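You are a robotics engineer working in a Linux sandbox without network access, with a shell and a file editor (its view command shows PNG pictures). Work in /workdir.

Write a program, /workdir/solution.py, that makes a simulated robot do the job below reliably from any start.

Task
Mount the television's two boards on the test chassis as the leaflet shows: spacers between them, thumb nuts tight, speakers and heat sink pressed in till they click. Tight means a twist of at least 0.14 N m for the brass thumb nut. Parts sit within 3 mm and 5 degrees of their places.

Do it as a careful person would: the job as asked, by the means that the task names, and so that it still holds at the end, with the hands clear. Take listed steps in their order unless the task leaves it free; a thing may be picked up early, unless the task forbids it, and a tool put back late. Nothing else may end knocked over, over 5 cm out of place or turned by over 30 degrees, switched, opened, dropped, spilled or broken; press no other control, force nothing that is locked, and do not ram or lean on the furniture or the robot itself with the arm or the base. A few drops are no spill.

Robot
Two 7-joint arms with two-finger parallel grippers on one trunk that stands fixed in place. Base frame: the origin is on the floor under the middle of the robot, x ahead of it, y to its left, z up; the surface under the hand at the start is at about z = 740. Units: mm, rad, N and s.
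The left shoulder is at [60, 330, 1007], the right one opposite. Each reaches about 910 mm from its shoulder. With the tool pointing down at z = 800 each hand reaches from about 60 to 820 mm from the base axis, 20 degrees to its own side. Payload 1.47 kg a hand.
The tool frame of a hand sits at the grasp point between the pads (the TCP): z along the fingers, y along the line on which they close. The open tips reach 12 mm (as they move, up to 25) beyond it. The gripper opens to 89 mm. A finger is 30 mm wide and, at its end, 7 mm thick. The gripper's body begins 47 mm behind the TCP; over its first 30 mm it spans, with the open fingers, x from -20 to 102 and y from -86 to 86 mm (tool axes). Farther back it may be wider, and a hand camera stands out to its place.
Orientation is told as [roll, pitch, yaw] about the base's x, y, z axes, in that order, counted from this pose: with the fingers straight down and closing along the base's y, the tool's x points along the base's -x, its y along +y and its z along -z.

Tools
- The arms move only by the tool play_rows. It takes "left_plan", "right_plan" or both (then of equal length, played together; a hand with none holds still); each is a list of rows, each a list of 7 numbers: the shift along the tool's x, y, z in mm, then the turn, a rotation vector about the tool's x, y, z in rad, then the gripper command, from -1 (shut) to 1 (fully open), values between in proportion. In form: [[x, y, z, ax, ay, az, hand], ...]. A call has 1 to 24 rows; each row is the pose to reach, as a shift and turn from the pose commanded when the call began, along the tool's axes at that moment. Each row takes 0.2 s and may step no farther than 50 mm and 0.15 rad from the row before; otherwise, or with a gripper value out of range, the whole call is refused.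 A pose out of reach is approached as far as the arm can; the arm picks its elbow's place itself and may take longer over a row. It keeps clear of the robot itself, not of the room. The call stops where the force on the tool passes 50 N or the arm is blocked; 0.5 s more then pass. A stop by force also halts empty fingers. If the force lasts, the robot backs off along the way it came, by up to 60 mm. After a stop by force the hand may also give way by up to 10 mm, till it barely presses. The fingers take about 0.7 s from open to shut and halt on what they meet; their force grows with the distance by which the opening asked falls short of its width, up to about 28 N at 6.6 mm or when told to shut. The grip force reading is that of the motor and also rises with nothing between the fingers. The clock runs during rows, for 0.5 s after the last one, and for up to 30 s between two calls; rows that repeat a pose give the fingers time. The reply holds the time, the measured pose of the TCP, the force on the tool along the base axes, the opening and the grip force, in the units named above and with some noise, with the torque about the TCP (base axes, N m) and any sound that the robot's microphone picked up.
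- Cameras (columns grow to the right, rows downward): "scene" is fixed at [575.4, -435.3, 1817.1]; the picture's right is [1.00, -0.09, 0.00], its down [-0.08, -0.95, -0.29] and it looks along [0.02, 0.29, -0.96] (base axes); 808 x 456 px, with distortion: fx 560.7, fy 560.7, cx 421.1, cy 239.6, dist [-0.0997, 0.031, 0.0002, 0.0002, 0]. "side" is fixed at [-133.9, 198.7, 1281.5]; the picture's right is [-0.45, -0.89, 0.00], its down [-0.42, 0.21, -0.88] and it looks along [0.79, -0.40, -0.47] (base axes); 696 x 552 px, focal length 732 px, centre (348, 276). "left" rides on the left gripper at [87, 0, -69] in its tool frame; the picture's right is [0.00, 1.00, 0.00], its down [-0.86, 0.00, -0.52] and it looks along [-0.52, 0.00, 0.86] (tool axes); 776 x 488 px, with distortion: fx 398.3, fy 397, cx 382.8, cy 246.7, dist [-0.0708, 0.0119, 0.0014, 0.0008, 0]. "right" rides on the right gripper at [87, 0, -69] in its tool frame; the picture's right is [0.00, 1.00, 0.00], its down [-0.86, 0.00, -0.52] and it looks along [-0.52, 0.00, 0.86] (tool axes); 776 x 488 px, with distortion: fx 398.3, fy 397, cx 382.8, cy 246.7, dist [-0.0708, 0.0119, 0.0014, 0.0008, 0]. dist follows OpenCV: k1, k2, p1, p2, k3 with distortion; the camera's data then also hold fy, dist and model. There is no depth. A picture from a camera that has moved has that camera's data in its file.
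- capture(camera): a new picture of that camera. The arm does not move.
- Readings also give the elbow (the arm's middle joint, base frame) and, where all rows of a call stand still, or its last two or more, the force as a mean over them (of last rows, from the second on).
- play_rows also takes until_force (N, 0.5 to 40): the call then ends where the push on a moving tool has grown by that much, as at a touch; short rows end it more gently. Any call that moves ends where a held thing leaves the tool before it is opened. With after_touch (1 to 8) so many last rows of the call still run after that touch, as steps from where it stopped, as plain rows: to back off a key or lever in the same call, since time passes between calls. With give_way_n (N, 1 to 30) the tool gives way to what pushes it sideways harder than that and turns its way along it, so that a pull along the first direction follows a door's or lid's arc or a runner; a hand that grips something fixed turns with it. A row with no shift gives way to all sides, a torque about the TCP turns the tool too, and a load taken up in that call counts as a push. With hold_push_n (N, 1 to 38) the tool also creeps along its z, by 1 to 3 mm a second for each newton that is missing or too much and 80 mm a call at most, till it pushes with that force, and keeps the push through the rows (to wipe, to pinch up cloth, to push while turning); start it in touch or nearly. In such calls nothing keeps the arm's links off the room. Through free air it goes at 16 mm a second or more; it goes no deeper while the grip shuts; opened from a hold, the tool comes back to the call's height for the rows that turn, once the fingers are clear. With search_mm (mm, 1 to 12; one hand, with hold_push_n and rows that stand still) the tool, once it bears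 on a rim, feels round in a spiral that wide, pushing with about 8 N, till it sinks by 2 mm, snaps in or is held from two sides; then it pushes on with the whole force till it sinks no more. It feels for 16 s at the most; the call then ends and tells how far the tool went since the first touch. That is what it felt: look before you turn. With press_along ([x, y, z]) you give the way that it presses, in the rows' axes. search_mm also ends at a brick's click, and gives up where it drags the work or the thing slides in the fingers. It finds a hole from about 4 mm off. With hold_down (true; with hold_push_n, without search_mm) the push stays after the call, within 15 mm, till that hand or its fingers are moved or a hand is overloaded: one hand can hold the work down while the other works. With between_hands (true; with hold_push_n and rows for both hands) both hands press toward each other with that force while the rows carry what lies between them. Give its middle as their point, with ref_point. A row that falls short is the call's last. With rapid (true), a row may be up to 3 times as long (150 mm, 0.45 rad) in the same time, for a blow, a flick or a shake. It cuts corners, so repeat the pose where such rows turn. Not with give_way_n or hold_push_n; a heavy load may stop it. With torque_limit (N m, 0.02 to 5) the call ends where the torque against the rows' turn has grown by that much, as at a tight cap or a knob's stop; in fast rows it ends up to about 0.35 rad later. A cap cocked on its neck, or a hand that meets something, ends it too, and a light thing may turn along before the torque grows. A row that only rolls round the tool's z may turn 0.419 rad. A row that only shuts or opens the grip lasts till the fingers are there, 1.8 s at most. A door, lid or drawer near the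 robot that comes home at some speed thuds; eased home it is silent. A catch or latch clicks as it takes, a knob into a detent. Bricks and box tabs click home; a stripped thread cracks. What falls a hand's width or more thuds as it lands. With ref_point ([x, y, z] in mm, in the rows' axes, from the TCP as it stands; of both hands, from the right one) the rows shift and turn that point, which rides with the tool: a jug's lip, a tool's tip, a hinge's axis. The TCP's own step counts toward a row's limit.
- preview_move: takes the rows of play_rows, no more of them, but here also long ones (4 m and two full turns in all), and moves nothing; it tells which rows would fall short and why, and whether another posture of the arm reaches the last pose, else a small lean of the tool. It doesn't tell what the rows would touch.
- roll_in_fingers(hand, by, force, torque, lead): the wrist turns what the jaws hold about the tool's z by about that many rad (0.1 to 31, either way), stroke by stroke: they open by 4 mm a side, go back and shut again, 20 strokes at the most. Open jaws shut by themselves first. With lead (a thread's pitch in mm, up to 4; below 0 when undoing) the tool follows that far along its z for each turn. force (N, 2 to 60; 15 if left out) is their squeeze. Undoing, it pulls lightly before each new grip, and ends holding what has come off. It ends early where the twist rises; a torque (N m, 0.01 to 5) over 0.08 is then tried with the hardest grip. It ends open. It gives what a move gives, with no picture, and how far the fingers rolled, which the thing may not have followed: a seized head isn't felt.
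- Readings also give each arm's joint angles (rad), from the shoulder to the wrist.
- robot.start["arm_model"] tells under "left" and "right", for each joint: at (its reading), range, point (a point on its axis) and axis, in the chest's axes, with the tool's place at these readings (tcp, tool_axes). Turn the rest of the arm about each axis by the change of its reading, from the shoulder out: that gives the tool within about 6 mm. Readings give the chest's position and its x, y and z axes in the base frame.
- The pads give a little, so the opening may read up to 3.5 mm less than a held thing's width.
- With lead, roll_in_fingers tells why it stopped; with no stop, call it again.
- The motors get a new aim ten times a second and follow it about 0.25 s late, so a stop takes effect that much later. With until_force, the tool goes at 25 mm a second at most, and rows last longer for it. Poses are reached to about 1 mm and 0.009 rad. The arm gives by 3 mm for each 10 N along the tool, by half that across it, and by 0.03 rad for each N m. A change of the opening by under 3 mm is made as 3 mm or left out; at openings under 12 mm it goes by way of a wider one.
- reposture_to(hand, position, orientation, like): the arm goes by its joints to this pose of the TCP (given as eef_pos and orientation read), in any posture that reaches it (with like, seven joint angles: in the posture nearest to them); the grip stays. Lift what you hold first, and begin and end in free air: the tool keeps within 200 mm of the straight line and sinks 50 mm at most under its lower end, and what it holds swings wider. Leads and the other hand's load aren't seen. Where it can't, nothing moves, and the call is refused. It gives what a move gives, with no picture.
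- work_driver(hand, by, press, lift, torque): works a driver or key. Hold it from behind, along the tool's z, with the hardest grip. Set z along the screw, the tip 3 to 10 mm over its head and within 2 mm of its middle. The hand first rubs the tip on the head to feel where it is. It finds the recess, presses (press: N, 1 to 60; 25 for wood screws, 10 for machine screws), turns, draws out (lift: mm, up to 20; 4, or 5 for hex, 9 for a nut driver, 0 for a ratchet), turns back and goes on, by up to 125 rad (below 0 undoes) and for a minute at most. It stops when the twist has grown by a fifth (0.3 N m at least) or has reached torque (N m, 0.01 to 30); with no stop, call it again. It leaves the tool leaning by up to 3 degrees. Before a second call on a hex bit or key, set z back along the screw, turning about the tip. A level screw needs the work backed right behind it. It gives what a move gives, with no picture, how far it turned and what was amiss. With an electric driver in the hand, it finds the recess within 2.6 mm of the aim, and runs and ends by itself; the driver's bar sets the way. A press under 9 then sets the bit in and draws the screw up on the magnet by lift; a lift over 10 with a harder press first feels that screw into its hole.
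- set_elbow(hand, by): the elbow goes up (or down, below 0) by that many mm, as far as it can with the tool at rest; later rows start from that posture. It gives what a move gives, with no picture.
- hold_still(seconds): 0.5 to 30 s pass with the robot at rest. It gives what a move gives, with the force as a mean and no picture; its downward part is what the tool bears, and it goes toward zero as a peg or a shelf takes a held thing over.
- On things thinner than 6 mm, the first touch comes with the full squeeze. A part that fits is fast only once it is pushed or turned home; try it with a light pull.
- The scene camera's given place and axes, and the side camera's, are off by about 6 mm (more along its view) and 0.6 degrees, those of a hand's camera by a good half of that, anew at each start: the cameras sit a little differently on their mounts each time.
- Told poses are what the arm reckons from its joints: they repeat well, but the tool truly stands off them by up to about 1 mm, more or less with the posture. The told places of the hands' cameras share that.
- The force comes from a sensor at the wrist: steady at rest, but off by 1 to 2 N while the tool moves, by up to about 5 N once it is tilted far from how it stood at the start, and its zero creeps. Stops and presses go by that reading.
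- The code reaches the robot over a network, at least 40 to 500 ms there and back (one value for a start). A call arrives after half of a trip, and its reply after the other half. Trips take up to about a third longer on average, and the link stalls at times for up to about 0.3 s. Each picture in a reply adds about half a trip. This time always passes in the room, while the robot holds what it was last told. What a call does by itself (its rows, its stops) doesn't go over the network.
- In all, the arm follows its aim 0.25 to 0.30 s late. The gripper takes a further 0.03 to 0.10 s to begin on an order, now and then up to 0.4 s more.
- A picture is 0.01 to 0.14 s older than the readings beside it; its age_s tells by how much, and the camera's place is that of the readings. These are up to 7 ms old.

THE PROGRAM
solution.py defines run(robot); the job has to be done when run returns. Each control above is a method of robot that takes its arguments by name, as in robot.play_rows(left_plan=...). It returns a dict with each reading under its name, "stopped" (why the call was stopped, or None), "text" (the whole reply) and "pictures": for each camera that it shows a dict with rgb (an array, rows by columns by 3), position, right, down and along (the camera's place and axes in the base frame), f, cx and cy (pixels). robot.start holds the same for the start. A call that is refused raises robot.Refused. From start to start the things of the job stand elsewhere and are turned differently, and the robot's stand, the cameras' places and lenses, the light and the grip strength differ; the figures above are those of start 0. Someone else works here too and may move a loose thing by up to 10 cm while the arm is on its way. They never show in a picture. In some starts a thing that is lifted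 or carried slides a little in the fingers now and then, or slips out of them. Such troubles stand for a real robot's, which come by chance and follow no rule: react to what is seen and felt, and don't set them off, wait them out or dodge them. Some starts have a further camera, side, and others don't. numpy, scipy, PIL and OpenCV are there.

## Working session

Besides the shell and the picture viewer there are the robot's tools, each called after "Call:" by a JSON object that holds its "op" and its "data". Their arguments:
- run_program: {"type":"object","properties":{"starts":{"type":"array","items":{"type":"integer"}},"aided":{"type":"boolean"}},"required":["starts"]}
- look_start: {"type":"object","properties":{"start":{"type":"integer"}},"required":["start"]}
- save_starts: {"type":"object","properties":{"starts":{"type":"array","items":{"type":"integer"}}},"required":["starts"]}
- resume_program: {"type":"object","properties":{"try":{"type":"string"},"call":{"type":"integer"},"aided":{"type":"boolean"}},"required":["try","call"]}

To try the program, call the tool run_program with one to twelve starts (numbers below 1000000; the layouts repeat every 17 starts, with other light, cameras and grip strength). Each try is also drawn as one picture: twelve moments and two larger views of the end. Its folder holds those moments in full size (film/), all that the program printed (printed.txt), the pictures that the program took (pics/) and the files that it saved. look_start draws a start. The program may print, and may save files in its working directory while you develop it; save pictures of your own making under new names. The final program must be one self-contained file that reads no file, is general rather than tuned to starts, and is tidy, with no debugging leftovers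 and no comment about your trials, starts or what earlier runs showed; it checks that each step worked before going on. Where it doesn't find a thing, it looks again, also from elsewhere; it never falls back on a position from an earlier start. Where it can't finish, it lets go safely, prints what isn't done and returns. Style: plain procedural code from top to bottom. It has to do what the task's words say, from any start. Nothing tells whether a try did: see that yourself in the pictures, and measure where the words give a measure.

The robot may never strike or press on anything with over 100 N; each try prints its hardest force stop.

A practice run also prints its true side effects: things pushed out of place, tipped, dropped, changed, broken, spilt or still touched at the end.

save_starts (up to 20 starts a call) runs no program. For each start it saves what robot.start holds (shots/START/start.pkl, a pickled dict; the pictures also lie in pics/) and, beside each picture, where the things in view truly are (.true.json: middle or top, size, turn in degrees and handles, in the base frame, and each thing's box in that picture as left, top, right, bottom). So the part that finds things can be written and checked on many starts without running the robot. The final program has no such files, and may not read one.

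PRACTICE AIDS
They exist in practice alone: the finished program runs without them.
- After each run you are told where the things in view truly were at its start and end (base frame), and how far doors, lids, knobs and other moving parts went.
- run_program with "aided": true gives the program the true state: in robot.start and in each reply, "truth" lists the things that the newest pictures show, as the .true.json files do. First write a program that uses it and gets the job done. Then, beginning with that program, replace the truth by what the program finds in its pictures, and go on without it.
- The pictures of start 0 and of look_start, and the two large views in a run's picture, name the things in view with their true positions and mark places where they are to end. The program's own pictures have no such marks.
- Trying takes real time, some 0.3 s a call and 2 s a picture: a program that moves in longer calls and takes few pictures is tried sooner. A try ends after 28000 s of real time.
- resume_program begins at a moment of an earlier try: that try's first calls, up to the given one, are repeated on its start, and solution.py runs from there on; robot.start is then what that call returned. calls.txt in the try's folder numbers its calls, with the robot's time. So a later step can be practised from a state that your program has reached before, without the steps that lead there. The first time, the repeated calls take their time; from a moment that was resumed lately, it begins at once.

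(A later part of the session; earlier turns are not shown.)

View /workdir/runs/037_start111/film.png

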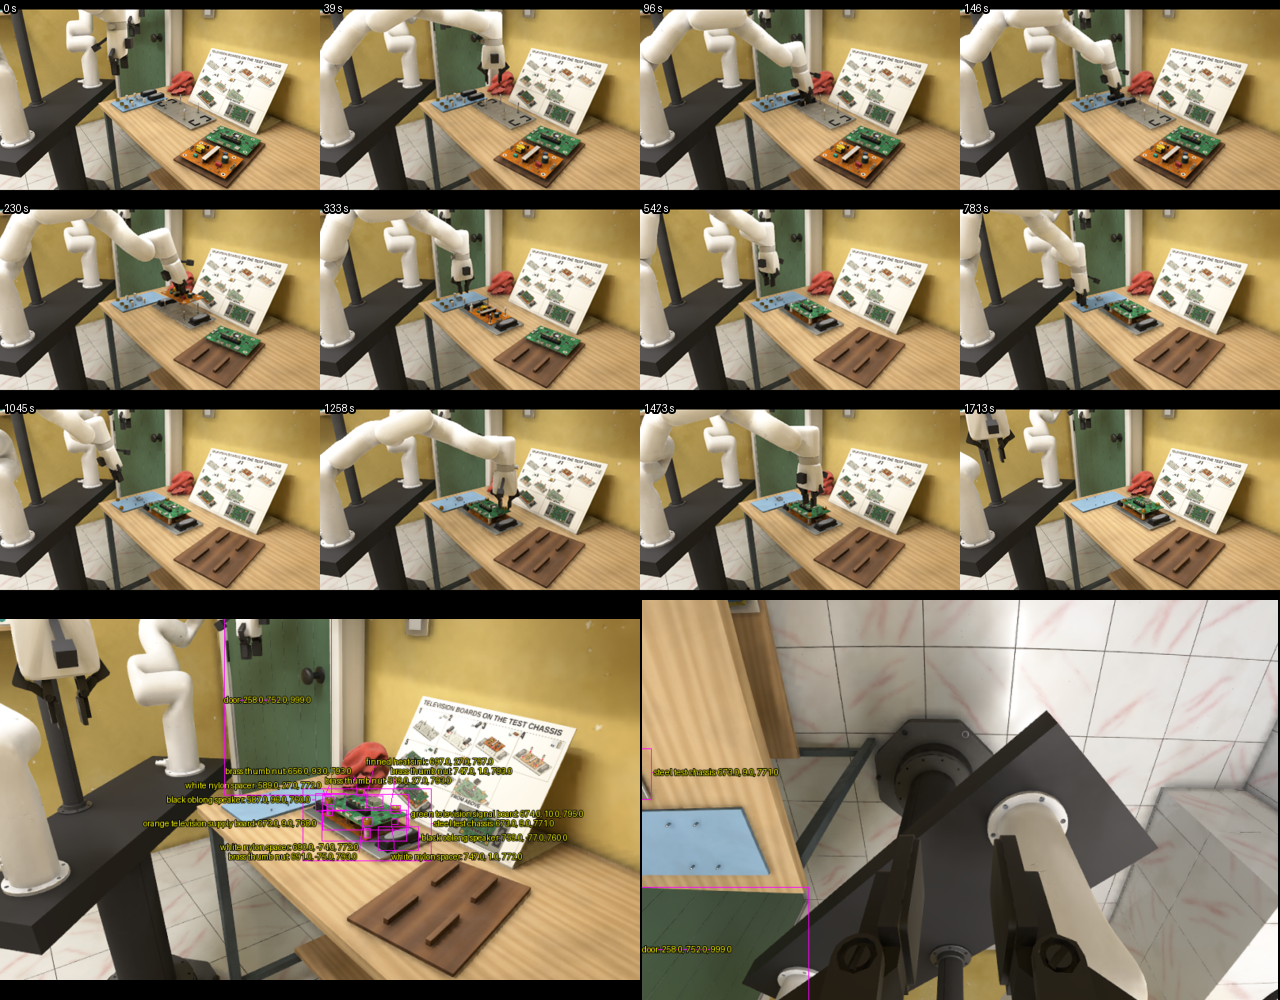

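```bash
cd /workdir; grep -h "roll_in" runs/033_*/trace.txt | grep -v "\[\]$" | sed 's/.*\] [0-9.]* \[/[/' | sed 's/[0-9]\+\.[0-9]\+ rad/X rad/g' | sort | uniq -c | sort -rn | head -8 | cut -c1-400; echo; for d in runs/037_*; do python3 - $d <<'E'
import sys,re
L=[l.split() for l in open(sys.argv[1]+'/calls.txt')]
t=[float(l[1]) for l in L]
r=[(i,round(t[i]-t[i-1])) for i,l in enumerate(L) if 'roll_in' in l[3]]
caps=''.join('C' if l[3]=='capture' else 'R' if 'roll' in l[3] else 'S' if 'repost' in l[3] else '.' for l in L)
print(sys.argv[1][9:], [x[1] for x in r[6::7]], 'first rolls at', [x[0] for x in r[0::7]], 'last', r[-1][0], 'n', len(L), 'S', [i+1 for i,c in enumerate(caps) if c=='S'])
E
done; ls runs/037_start111/pics | head -5
```

```text
    264 ['fingers rolled: 6.283', 'strokes: 3']
      9 ['fingers rolled: 0.017', 'strokes: 2', 'stopped: the twist at the wrist rose to the torque asked for']
      6 ['fingers rolled: 0.192', 'strokes: 2', 'stopped: the twist at the wrist rose to the torque asked for']
      5 ['fingers rolled: 0.873', 'strokes: 2', 'stopped: the twist at the wrist rose to the torque asked for']
      4 ['fingers rolled: 0.96', 'strokes: 2', 'stopped: the twist at the wrist rose to the torque asked for']
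      4 ['fingers rolled: 0.367', 'strokes: 2', 'stopped: the twist at the wrist rose to the torque asked for']
      4 ['fingers rolled: 0.175', 'strokes: 2', 'stopped: the twist at the wrist rose to the torque asked for']
      3 ['fingers rolled: 0.698', 'strokes: 2', 'stopped: the twist at the wrist rose to the torque asked for']

start111 [12, 13, 14, 13] first rolls at [256, 312, 391, 478] last 508 n 551 S [441, 448]
start112 [12, 13, 14, 12] first rolls at [277, 333, 390, 447] last 477 n 525 S []
start113 [12, 14, 12, 12] first rolls at [283, 339, 395, 457] last 487 n 537 S []
start115 [12, 14, 12, 12] first rolls at [277, 333, 388, 449] last 479 n 527 S []
start116 [12, 13, 12, 12] first rolls at [280, 338, 394, 451] last 481 n 530 S []
start117 [12, 14, 12, 12] first rolls at [286, 341, 397, 458] last 488 n 537 S []
start118 [12, 12, 12, 14] first rolls at [286, 342, 398, 454] last 484 n 529 S []
start119 [12, 14, 12, 13] first rolls at [286, 342, 398, 459] last 489 n 536 S []
start120 [12, 14, 12, 11] first rolls at [272, 327, 383, 443] last 473 n 520 S []
start121 [14, 12, 12, 12] first rolls at [280, 336, 393, 449] last 479 n 529 S []
start122 [14, 12, 12, 12] first rolls at [280, 335, 391, 448] last 478 n 525 S []
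start131 [14, 12, 12, 12] first rolls at [237, 293, 349, 410] last 440 n 477 S []
000_left.json
000_left.png
000_right.json
000_right.png
000_scene.json
```

```bash
cd /workdir; grep -h "roll_in" runs/033_*/trace.txt runs/024_*/trace.txt | grep -o "stopped: [^']*" | sort | uniq -c; ls runs/037_start111/pics/*right.png | xargs -n1 basename | tr '\n' ' '; echo; sed -n 420,480p runs/037_start111/calls.txt | grep -v play_rows | tr '\n' ';'; echo; grep -c capture runs/037_start111/calls.txt; grep -n capture runs/037_start111/calls.txt | cut -d: -f1 | tr '\n' ' '
```

```text
     91 stopped: the twist at the wrist rose to the torque asked for
000_right.png 004_right.png 017_right.png 021_right.png 023_right.png 026_right.png 028_right.png 031_right.png 035_right.png 045_right.png 055_right.png 069_right.png 073_right.png 077_right.png 085_right.png 096_right.png 108_right.png 111_right.png 114_right.png 118_right.png 126_right.png 136_right.png 139_right.png 148_right.png 151_right.png 155_right.png 162_right.png 172_right.png 175_right.png 179_right.png 186_right.png 196_right.png 199_right.png 203_right.png 210_right.png 220_right.png 222_right.png 226_right.png 233_right.png 243_right.png 246_right.png 250_right.png 258_right.png 267_right.png 269_right.png 272_right.png 276_right.png 283_right.png 292_right.png 332_right.png 334_right.png 337_right.png 345_right.png 354_right.png 393_right.png 395_right.png 398_right.png 406_right.png 408_right.png 410_right.png 412_right.png 415_right.png 418_right.png 422_right.png 429_right.png 438_right.png 476_right.png 478_right.png 480_right.png 483_right.png 502_right.png 504_right.png 506_right.png 510_right.png 513_right.png 521_right.png 530_right.png 567_right.png 570_right.png 574_right.png 581_right.png 589_right.png 594_right.png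 598_right.png 606_right.png 
422 1281.7 s roll_in_fingers;424 1283.0 s capture;426 1289.5 s capture;428 1292.5 s capture;431 1295.5 s capture;441 1329.5 s reposture_to;448 1346.1 s reposture_to;449 1346.2 s capture;451 1353.0 s capture;453 1360.1 s capture;457 1370.0 s capture;460 1388.6 s capture;467 1399.9 s capture;476 1414.4 s capture;479 1439.0 s roll_in_fingers;
84
3 13 16 18 20 22 24 27 35 43 54 57 60 67 76 87 89 92 95 102 111 114 122 125 128 135 144 146 149 156 165 168 171 178 187 189 192 199 208 211 214 222 230 232 235 238 245 254 289 291 294 301 310 345 347 350 358 360 362 364 366 369 373 380 389 424 426 428 431 449 451 453 457 460 467 476 511 514 517 524 532 537 541 549 
```

```bash
cd /workdir; python3 - <<'E'
from PIL import Image, ImageDraw
names=['398','406','408','410','412','415','476','478','480','483','502','504']
W,H=388,244
m=Image.new('RGB',(W*4,H*3))
for k,n in enumerate(names):
    im=Image.open(f'runs/037_start111/pics/{n}_right.png').convert('RGB').resize((W,H))
    ImageDraw.Draw(im).text((4,4),n,fill=(255,0,0))
    m.paste(im,(W*(k%4),H*(k//4)))
m.save('v/m111.png')
E
```

```text
(no output)
```

View /workdir/v/m111.png

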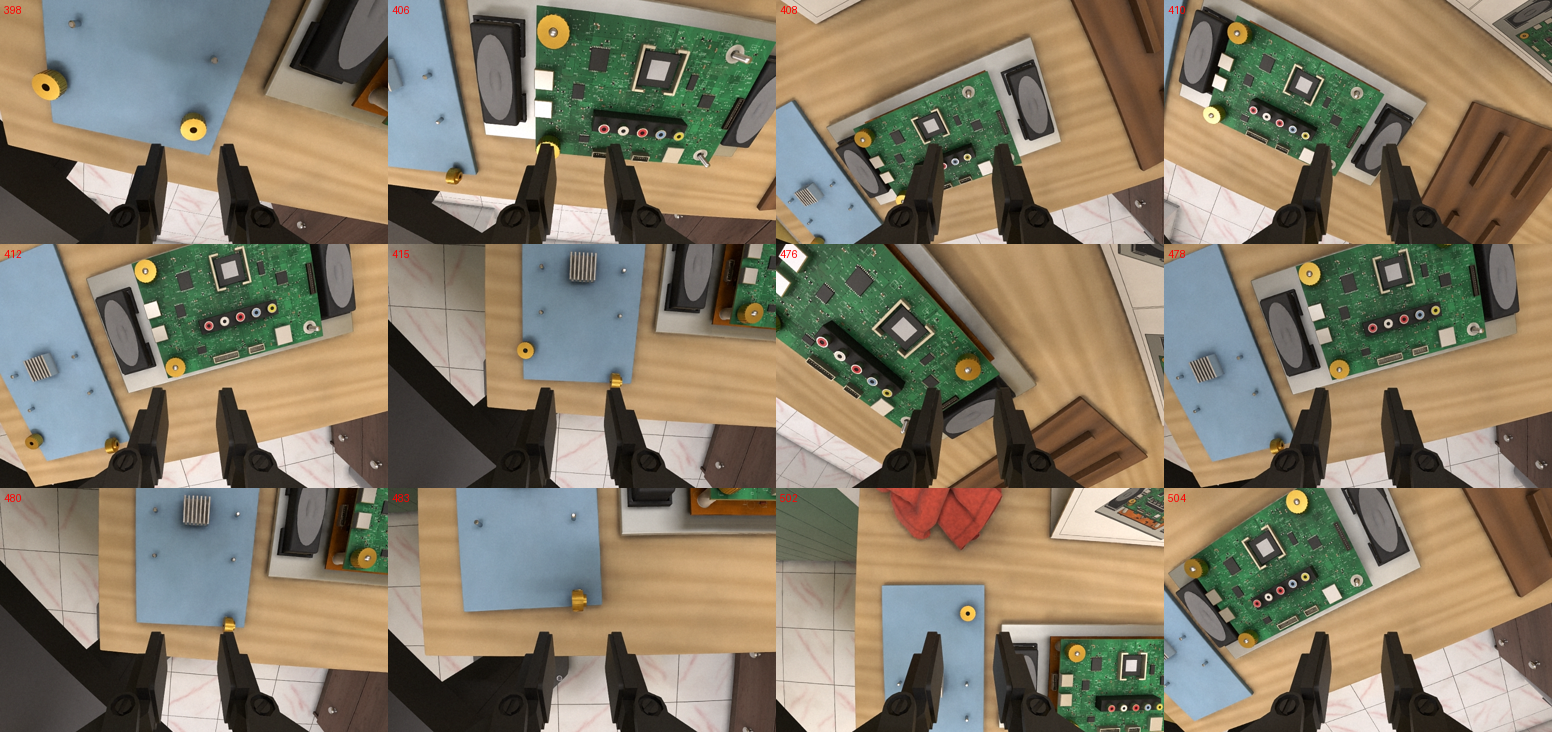

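```bash
cd /workdir; python3 - <<'E'
import glob,json,os
for d in sorted(glob.glob('runs/037_*')):
    L=[l.split() for l in open(d+'/calls.txt')]
    caps=[i for i,l in enumerate(L) if l[3]=='capture']
    names=[os.path.basename(p)[:3] for p in sorted(glob.glob(d+'/pics/*_right.png'))][1:]
    gaps=[b-a for a,b in zip([0]+caps,caps)]
    print(d[-3:],len(caps),' '.join(map(str,gaps)))
E
```

```text
111 84 2 10 3 2 2 2 2 3 8 8 11 3 3 7 9 11 2 3 3 7 9 3 8 3 3 7 9 2 3 7 9 3 3 7 9 2 3 7 9 3 3 8 8 2 3 3 7 9 35 2 3 7 9 35 2 3 8 2 2 2 2 3 4 7 9 35 2 2 3 18 2 2 4 3 7 9 35 3 3 7 8 5 4 8
112 75 2 10 3 2 3 2 2 3 7 8 10 3 3 7 8 10 2 3 3 7 9 4 8 3 3 7 9 2 3 7 9 2 3 7 9 2 3 7 9 4 7 3 3 8 10 2 5 7 3 3 7 8 35 2 3 7 9 35 3 3 7 9 35 2 3 8 9 35 3 3 7 8 9 4 8
113 79 2 10 3 2 2 2 2 3 7 8 11 3 4 7 8 11 2 3 3 8 9 3 8 3 3 7 9 2 3 7 9 2 3 7 9 3 4 4 7 9 4 7 4 3 7 8 2 4 7 3 3 7 9 35 2 3 7 9 35 2 3 7 9 36 3 3 4 7 9 35 3 3 3 3 8 8 5 4 8
115 77 2 10 3 2 2 2 2 3 8 8 10 3 3 7 8 11 2 3 3 7 8 3 9 4 3 7 9 2 3 7 9 2 3 7 8 2 3 4 7 9 4 7 3 3 7 8 2 4 7 3 3 7 8 35 2 3 7 9 35 2 3 7 8 35 3 3 4 8 8 35 3 3 7 8 9 4 9
116 75 2 10 3 2 2 2 2 3 7 8 11 3 3 7 8 11 2 3 5 7 9 3 9 3 3 7 9 2 3 7 9 2 3 7 9 3 3 7 9 4 7 3 3 7 10 2 4 7 3 3 7 9 35 4 3 7 9 35 2 3 7 9 35 2 3 8 9 35 3 3 7 8 10 4 9
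117 79 2 10 3 2 2 2 2 3 8 8 9 3 3 7 8 12 2 3 3 7 9 2 3 8 3 3 7 9 2 3 8 9 2 3 7 9 2 3 7 10 4 7 3 3 7 9 2 4 7 2 3 3 3 7 11 35 2 3 7 8 35 2 3 7 9 35 3 3 4 7 9 35 3 4 7 8 9 4 8
118 77 2 11 3 2 2 2 2 3 8 8 9 3 3 7 9 10 2 3 3 8 9 2 3 8 4 3 7 9 2 3 7 9 2 3 8 9 2 3 4 7 9 5 7 3 3 7 10 2 4 7 3 3 7 9 35 2 3 7 9 35 2 3 7 9 35 2 3 7 9 35 3 3 8 8 5 4 8
119 78 2 10 3 2 2 2 2 3 7 8 10 4 3 7 8 11 2 3 4 7 8 3 8 3 4 7 9 2 3 7 9 2 3 4 8 9 2 3 4 8 9 4 7 3 3 8 9 2 4 7 2 3 7 9 35 2 3 7 9 35 2 3 7 9 35 3 3 4 7 9 35 3 3 7 8 9 4 8
120 76 2 10 3 2 2 2 2 3 7 8 10 3 3 7 8 11 2 3 3 8 9 3 8 3 3 7 8 2 3 7 8 2 3 7 10 2 3 7 8 4 7 3 3 7 10 2 4 7 2 3 7 8 35 2 3 7 8 35 2 3 8 8 35 3 3 4 7 8 35 3 3 7 8 9 4 8
121 75 2 10 3 2 2 2 2 3 7 8 11 3 3 7 9 10 3 4 5 7 9 3 8 3 3 7 8 2 3 7 9 2 3 8 9 2 3 4 7 9 4 7 3 3 8 8 4 7 3 3 7 8 36 2 3 7 8 36 2 3 7 9 35 3 3 7 8 35 4 3 7 9 9 4 8
122 75 2 10 3 2 2 2 2 3 7 8 11 3 3 8 8 10 2 3 3 7 9 3 8 3 3 7 9 2 3 8 10 2 3 8 9 2 3 7 9 4 7 4 5 7 10 2 4 7 2 3 7 8 35 2 3 7 8 35 2 3 7 9 36 2 3 7 9 35 3 3 7 8 9 4 8
131 68 2 10 3 2 2 2 2 3 7 10 10 3 3 7 8 8 2 3 3 7 8 3 3 7 9 2 3 7 9 3 3 7 8 2 3 7 9 4 3 7 9 3 3 7 8 35 2 3 7 9 35 2 3 7 9 35 2 3 4 8 9 35 4 3 7 8 8 2
```

```bash
cd /workdir; cat > /tmp/chk.py <<'E'
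import numpy as np
# chassis x y yaw | orange | green | 4 spacers | 4 nuts | sink | 2 speakers
D={111:"673 9 -45 673 9 674 10 747 1 655 94 589 27 690 -74 589 27 747 1 656 93 691 -75 697 27 587 96 759 -77",
112:"698 -41 -45 697 -41 699 -41 614 -23 680 42 716 -125 773 -49 614 -24 680 43 772 -49 716 -125 721 -24 611 45 784 -127",
113:"687 -9 -45 686 -9 687 -8 604 9 704 -93 670 76 762 -17 603 9 761 -17 670 75 705 -93 710 9 601 77 773 -96",
115:"689 17 -41 688 17 690 17 604 29 712 -65 666 101 763 15 604 29 764 15 665 100 712 -65 711 36 597 97 781 -63",
116:"711 -38 -48 711 -38 711 -38 698 47 785 -49 628 -16 725 -122 628 -16 725 -123 698 47 785 -50 734 -23 630 52 793 -129",
117:"688 -152 -48 687 -152 687 -152 675 -67 701 -237 605 -129 762 -164 605 -130 675 -67 762 -164 701 -237 711 -136 607 -61 770 -243",
118:"710 -125 -48 710 -126 710 -125 627 -103 723 -211 784 -137 697 -40 627 -103 783 -137 697 -40 723 -210 734 -109 628 -34 791 -216",
119:"684 -145 -46 683 -145 683 -145 600 -126 668 -61 701 -229 759 -154 600 -126 667 -61 758 -154 701 -229 706 -128 599 -58 769 -232",
120:"673 3 -40 672 3 674 3 588 13 699 -79 648 86 748 2 588 13 748 2 648 85 698 -79 695 22 580 81 767 -75",
121:"691 -6 -47 691 -6 692 -5 677 78 766 -17 609 16 706 -90 608 15 765 -17 677 79 706 -91 715 11 609 84 774 -96",
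122:"657 31 -48 657 31 656 31 644 117 731 20 574 54 670 -53 574 54 669 -54 644 116 730 19 680 47 575 122 738 -60",
131:"479 -164 -89 479 -165 480 -165 431 -92 525 -92 527 -221 433 -237 431 -93 525 -92 527 -222 433 -237 508 -169 477 -42 480 -286"}
S=np.array([(-72,-47),(-72,47),(58,47),(72,-47)]); T=[[(0,0)]]*2+[S]*8+[[(4,28)]]+[[(-122,0),(122,0)]]*2
for k,v in D.items():
    v=np.array(v.split(),float); a=np.radians(v[2]); R=np.array([[np.cos(a),-np.sin(a)],[np.sin(a),np.cos(a)]])
    P=(v[3:].reshape(-1,2)-v[:2])@R
    print(k,'worst off, mm: %.1f'%max(np.linalg.norm(np.array(t)-p,axis=1).min() for p,t in zip(P,T)))
E
python3 /tmp/chk.py; python3 - <<'E'
from PIL import Image, ImageDraw
import glob,os
W,H=388,244
m=Image.new('RGB',(W*4,H*5))
for k,d in enumerate(sorted(glob.glob('/workdir/runs/037_*'))):
    ps=sorted(glob.glob(d+'/pics/*_right.png'))
    im=Image.open(ps[-1]).convert('RGB').resize((W,H)); ImageDraw.Draw(im).text((4,4),d[-3:],fill=(255,0,0)); m.paste(im,(W*(k%4),H*(k//4)))
for r,(s,idx) in enumerate((('113',range(71,75)),('117',range(50,54)))):
    ps=sorted(glob.glob(f'/workdir/runs/037_start{s}/pics/*_right.png'))
    for c,i in enumerate(idx):
        im=Image.open(ps[i]).convert('RGB').resize((W,H)); ImageDraw.Draw(im).text((4,4),s+' '+os.path.basename(ps[i]),fill=(255,0,0)); m.paste(im,(W*c,H*(3+r)))
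m.save('/workdir/v/mend.png')
E
```

```text
111 worst off, mm: 1.7
112 worst off, mm: 1.2
113 worst off, mm: 1.2
115 worst off, mm: 1.4
116 worst off, mm: 1.2
117 worst off, mm: 1.0
118 worst off, mm: 1.1
119 worst off, mm: 1.0
120 worst off, mm: 1.1
121 worst off, mm: 2.0
122 worst off, mm: 1.3
131 worst off, mm: 1.8
```

View /workdir/v/mend.png

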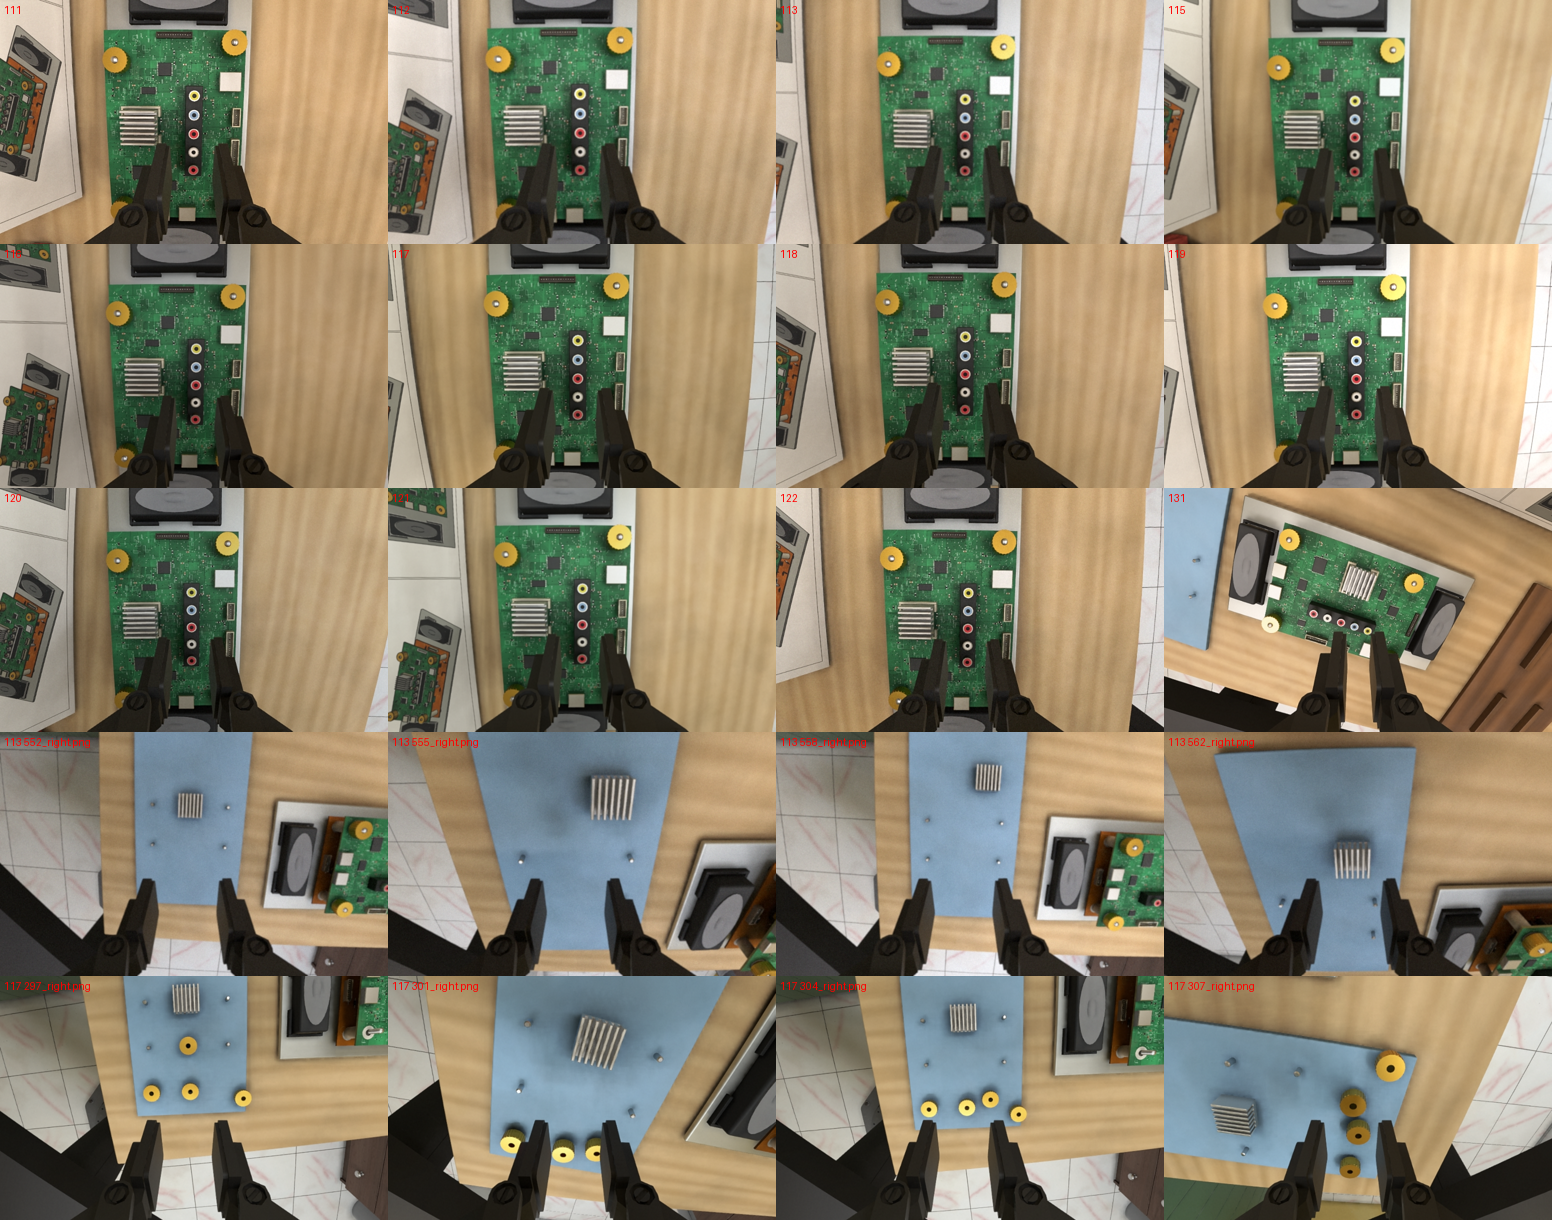

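```bash
cd /workdir; cmp solution.py runs/037_start111/solution.py && echo "same file as tried"; grep -nEi "truth|open\(|pickle|imwrite|\.save|debug|trial|TODO|say\(" solution.py; grep -n "^import\|^from" solution.py
```

```text
same file as tried
7:import cv2
8:import numpy as np
9:from scipy.optimize import least_squares
10:from scipy.spatial.transform import Rotation
```

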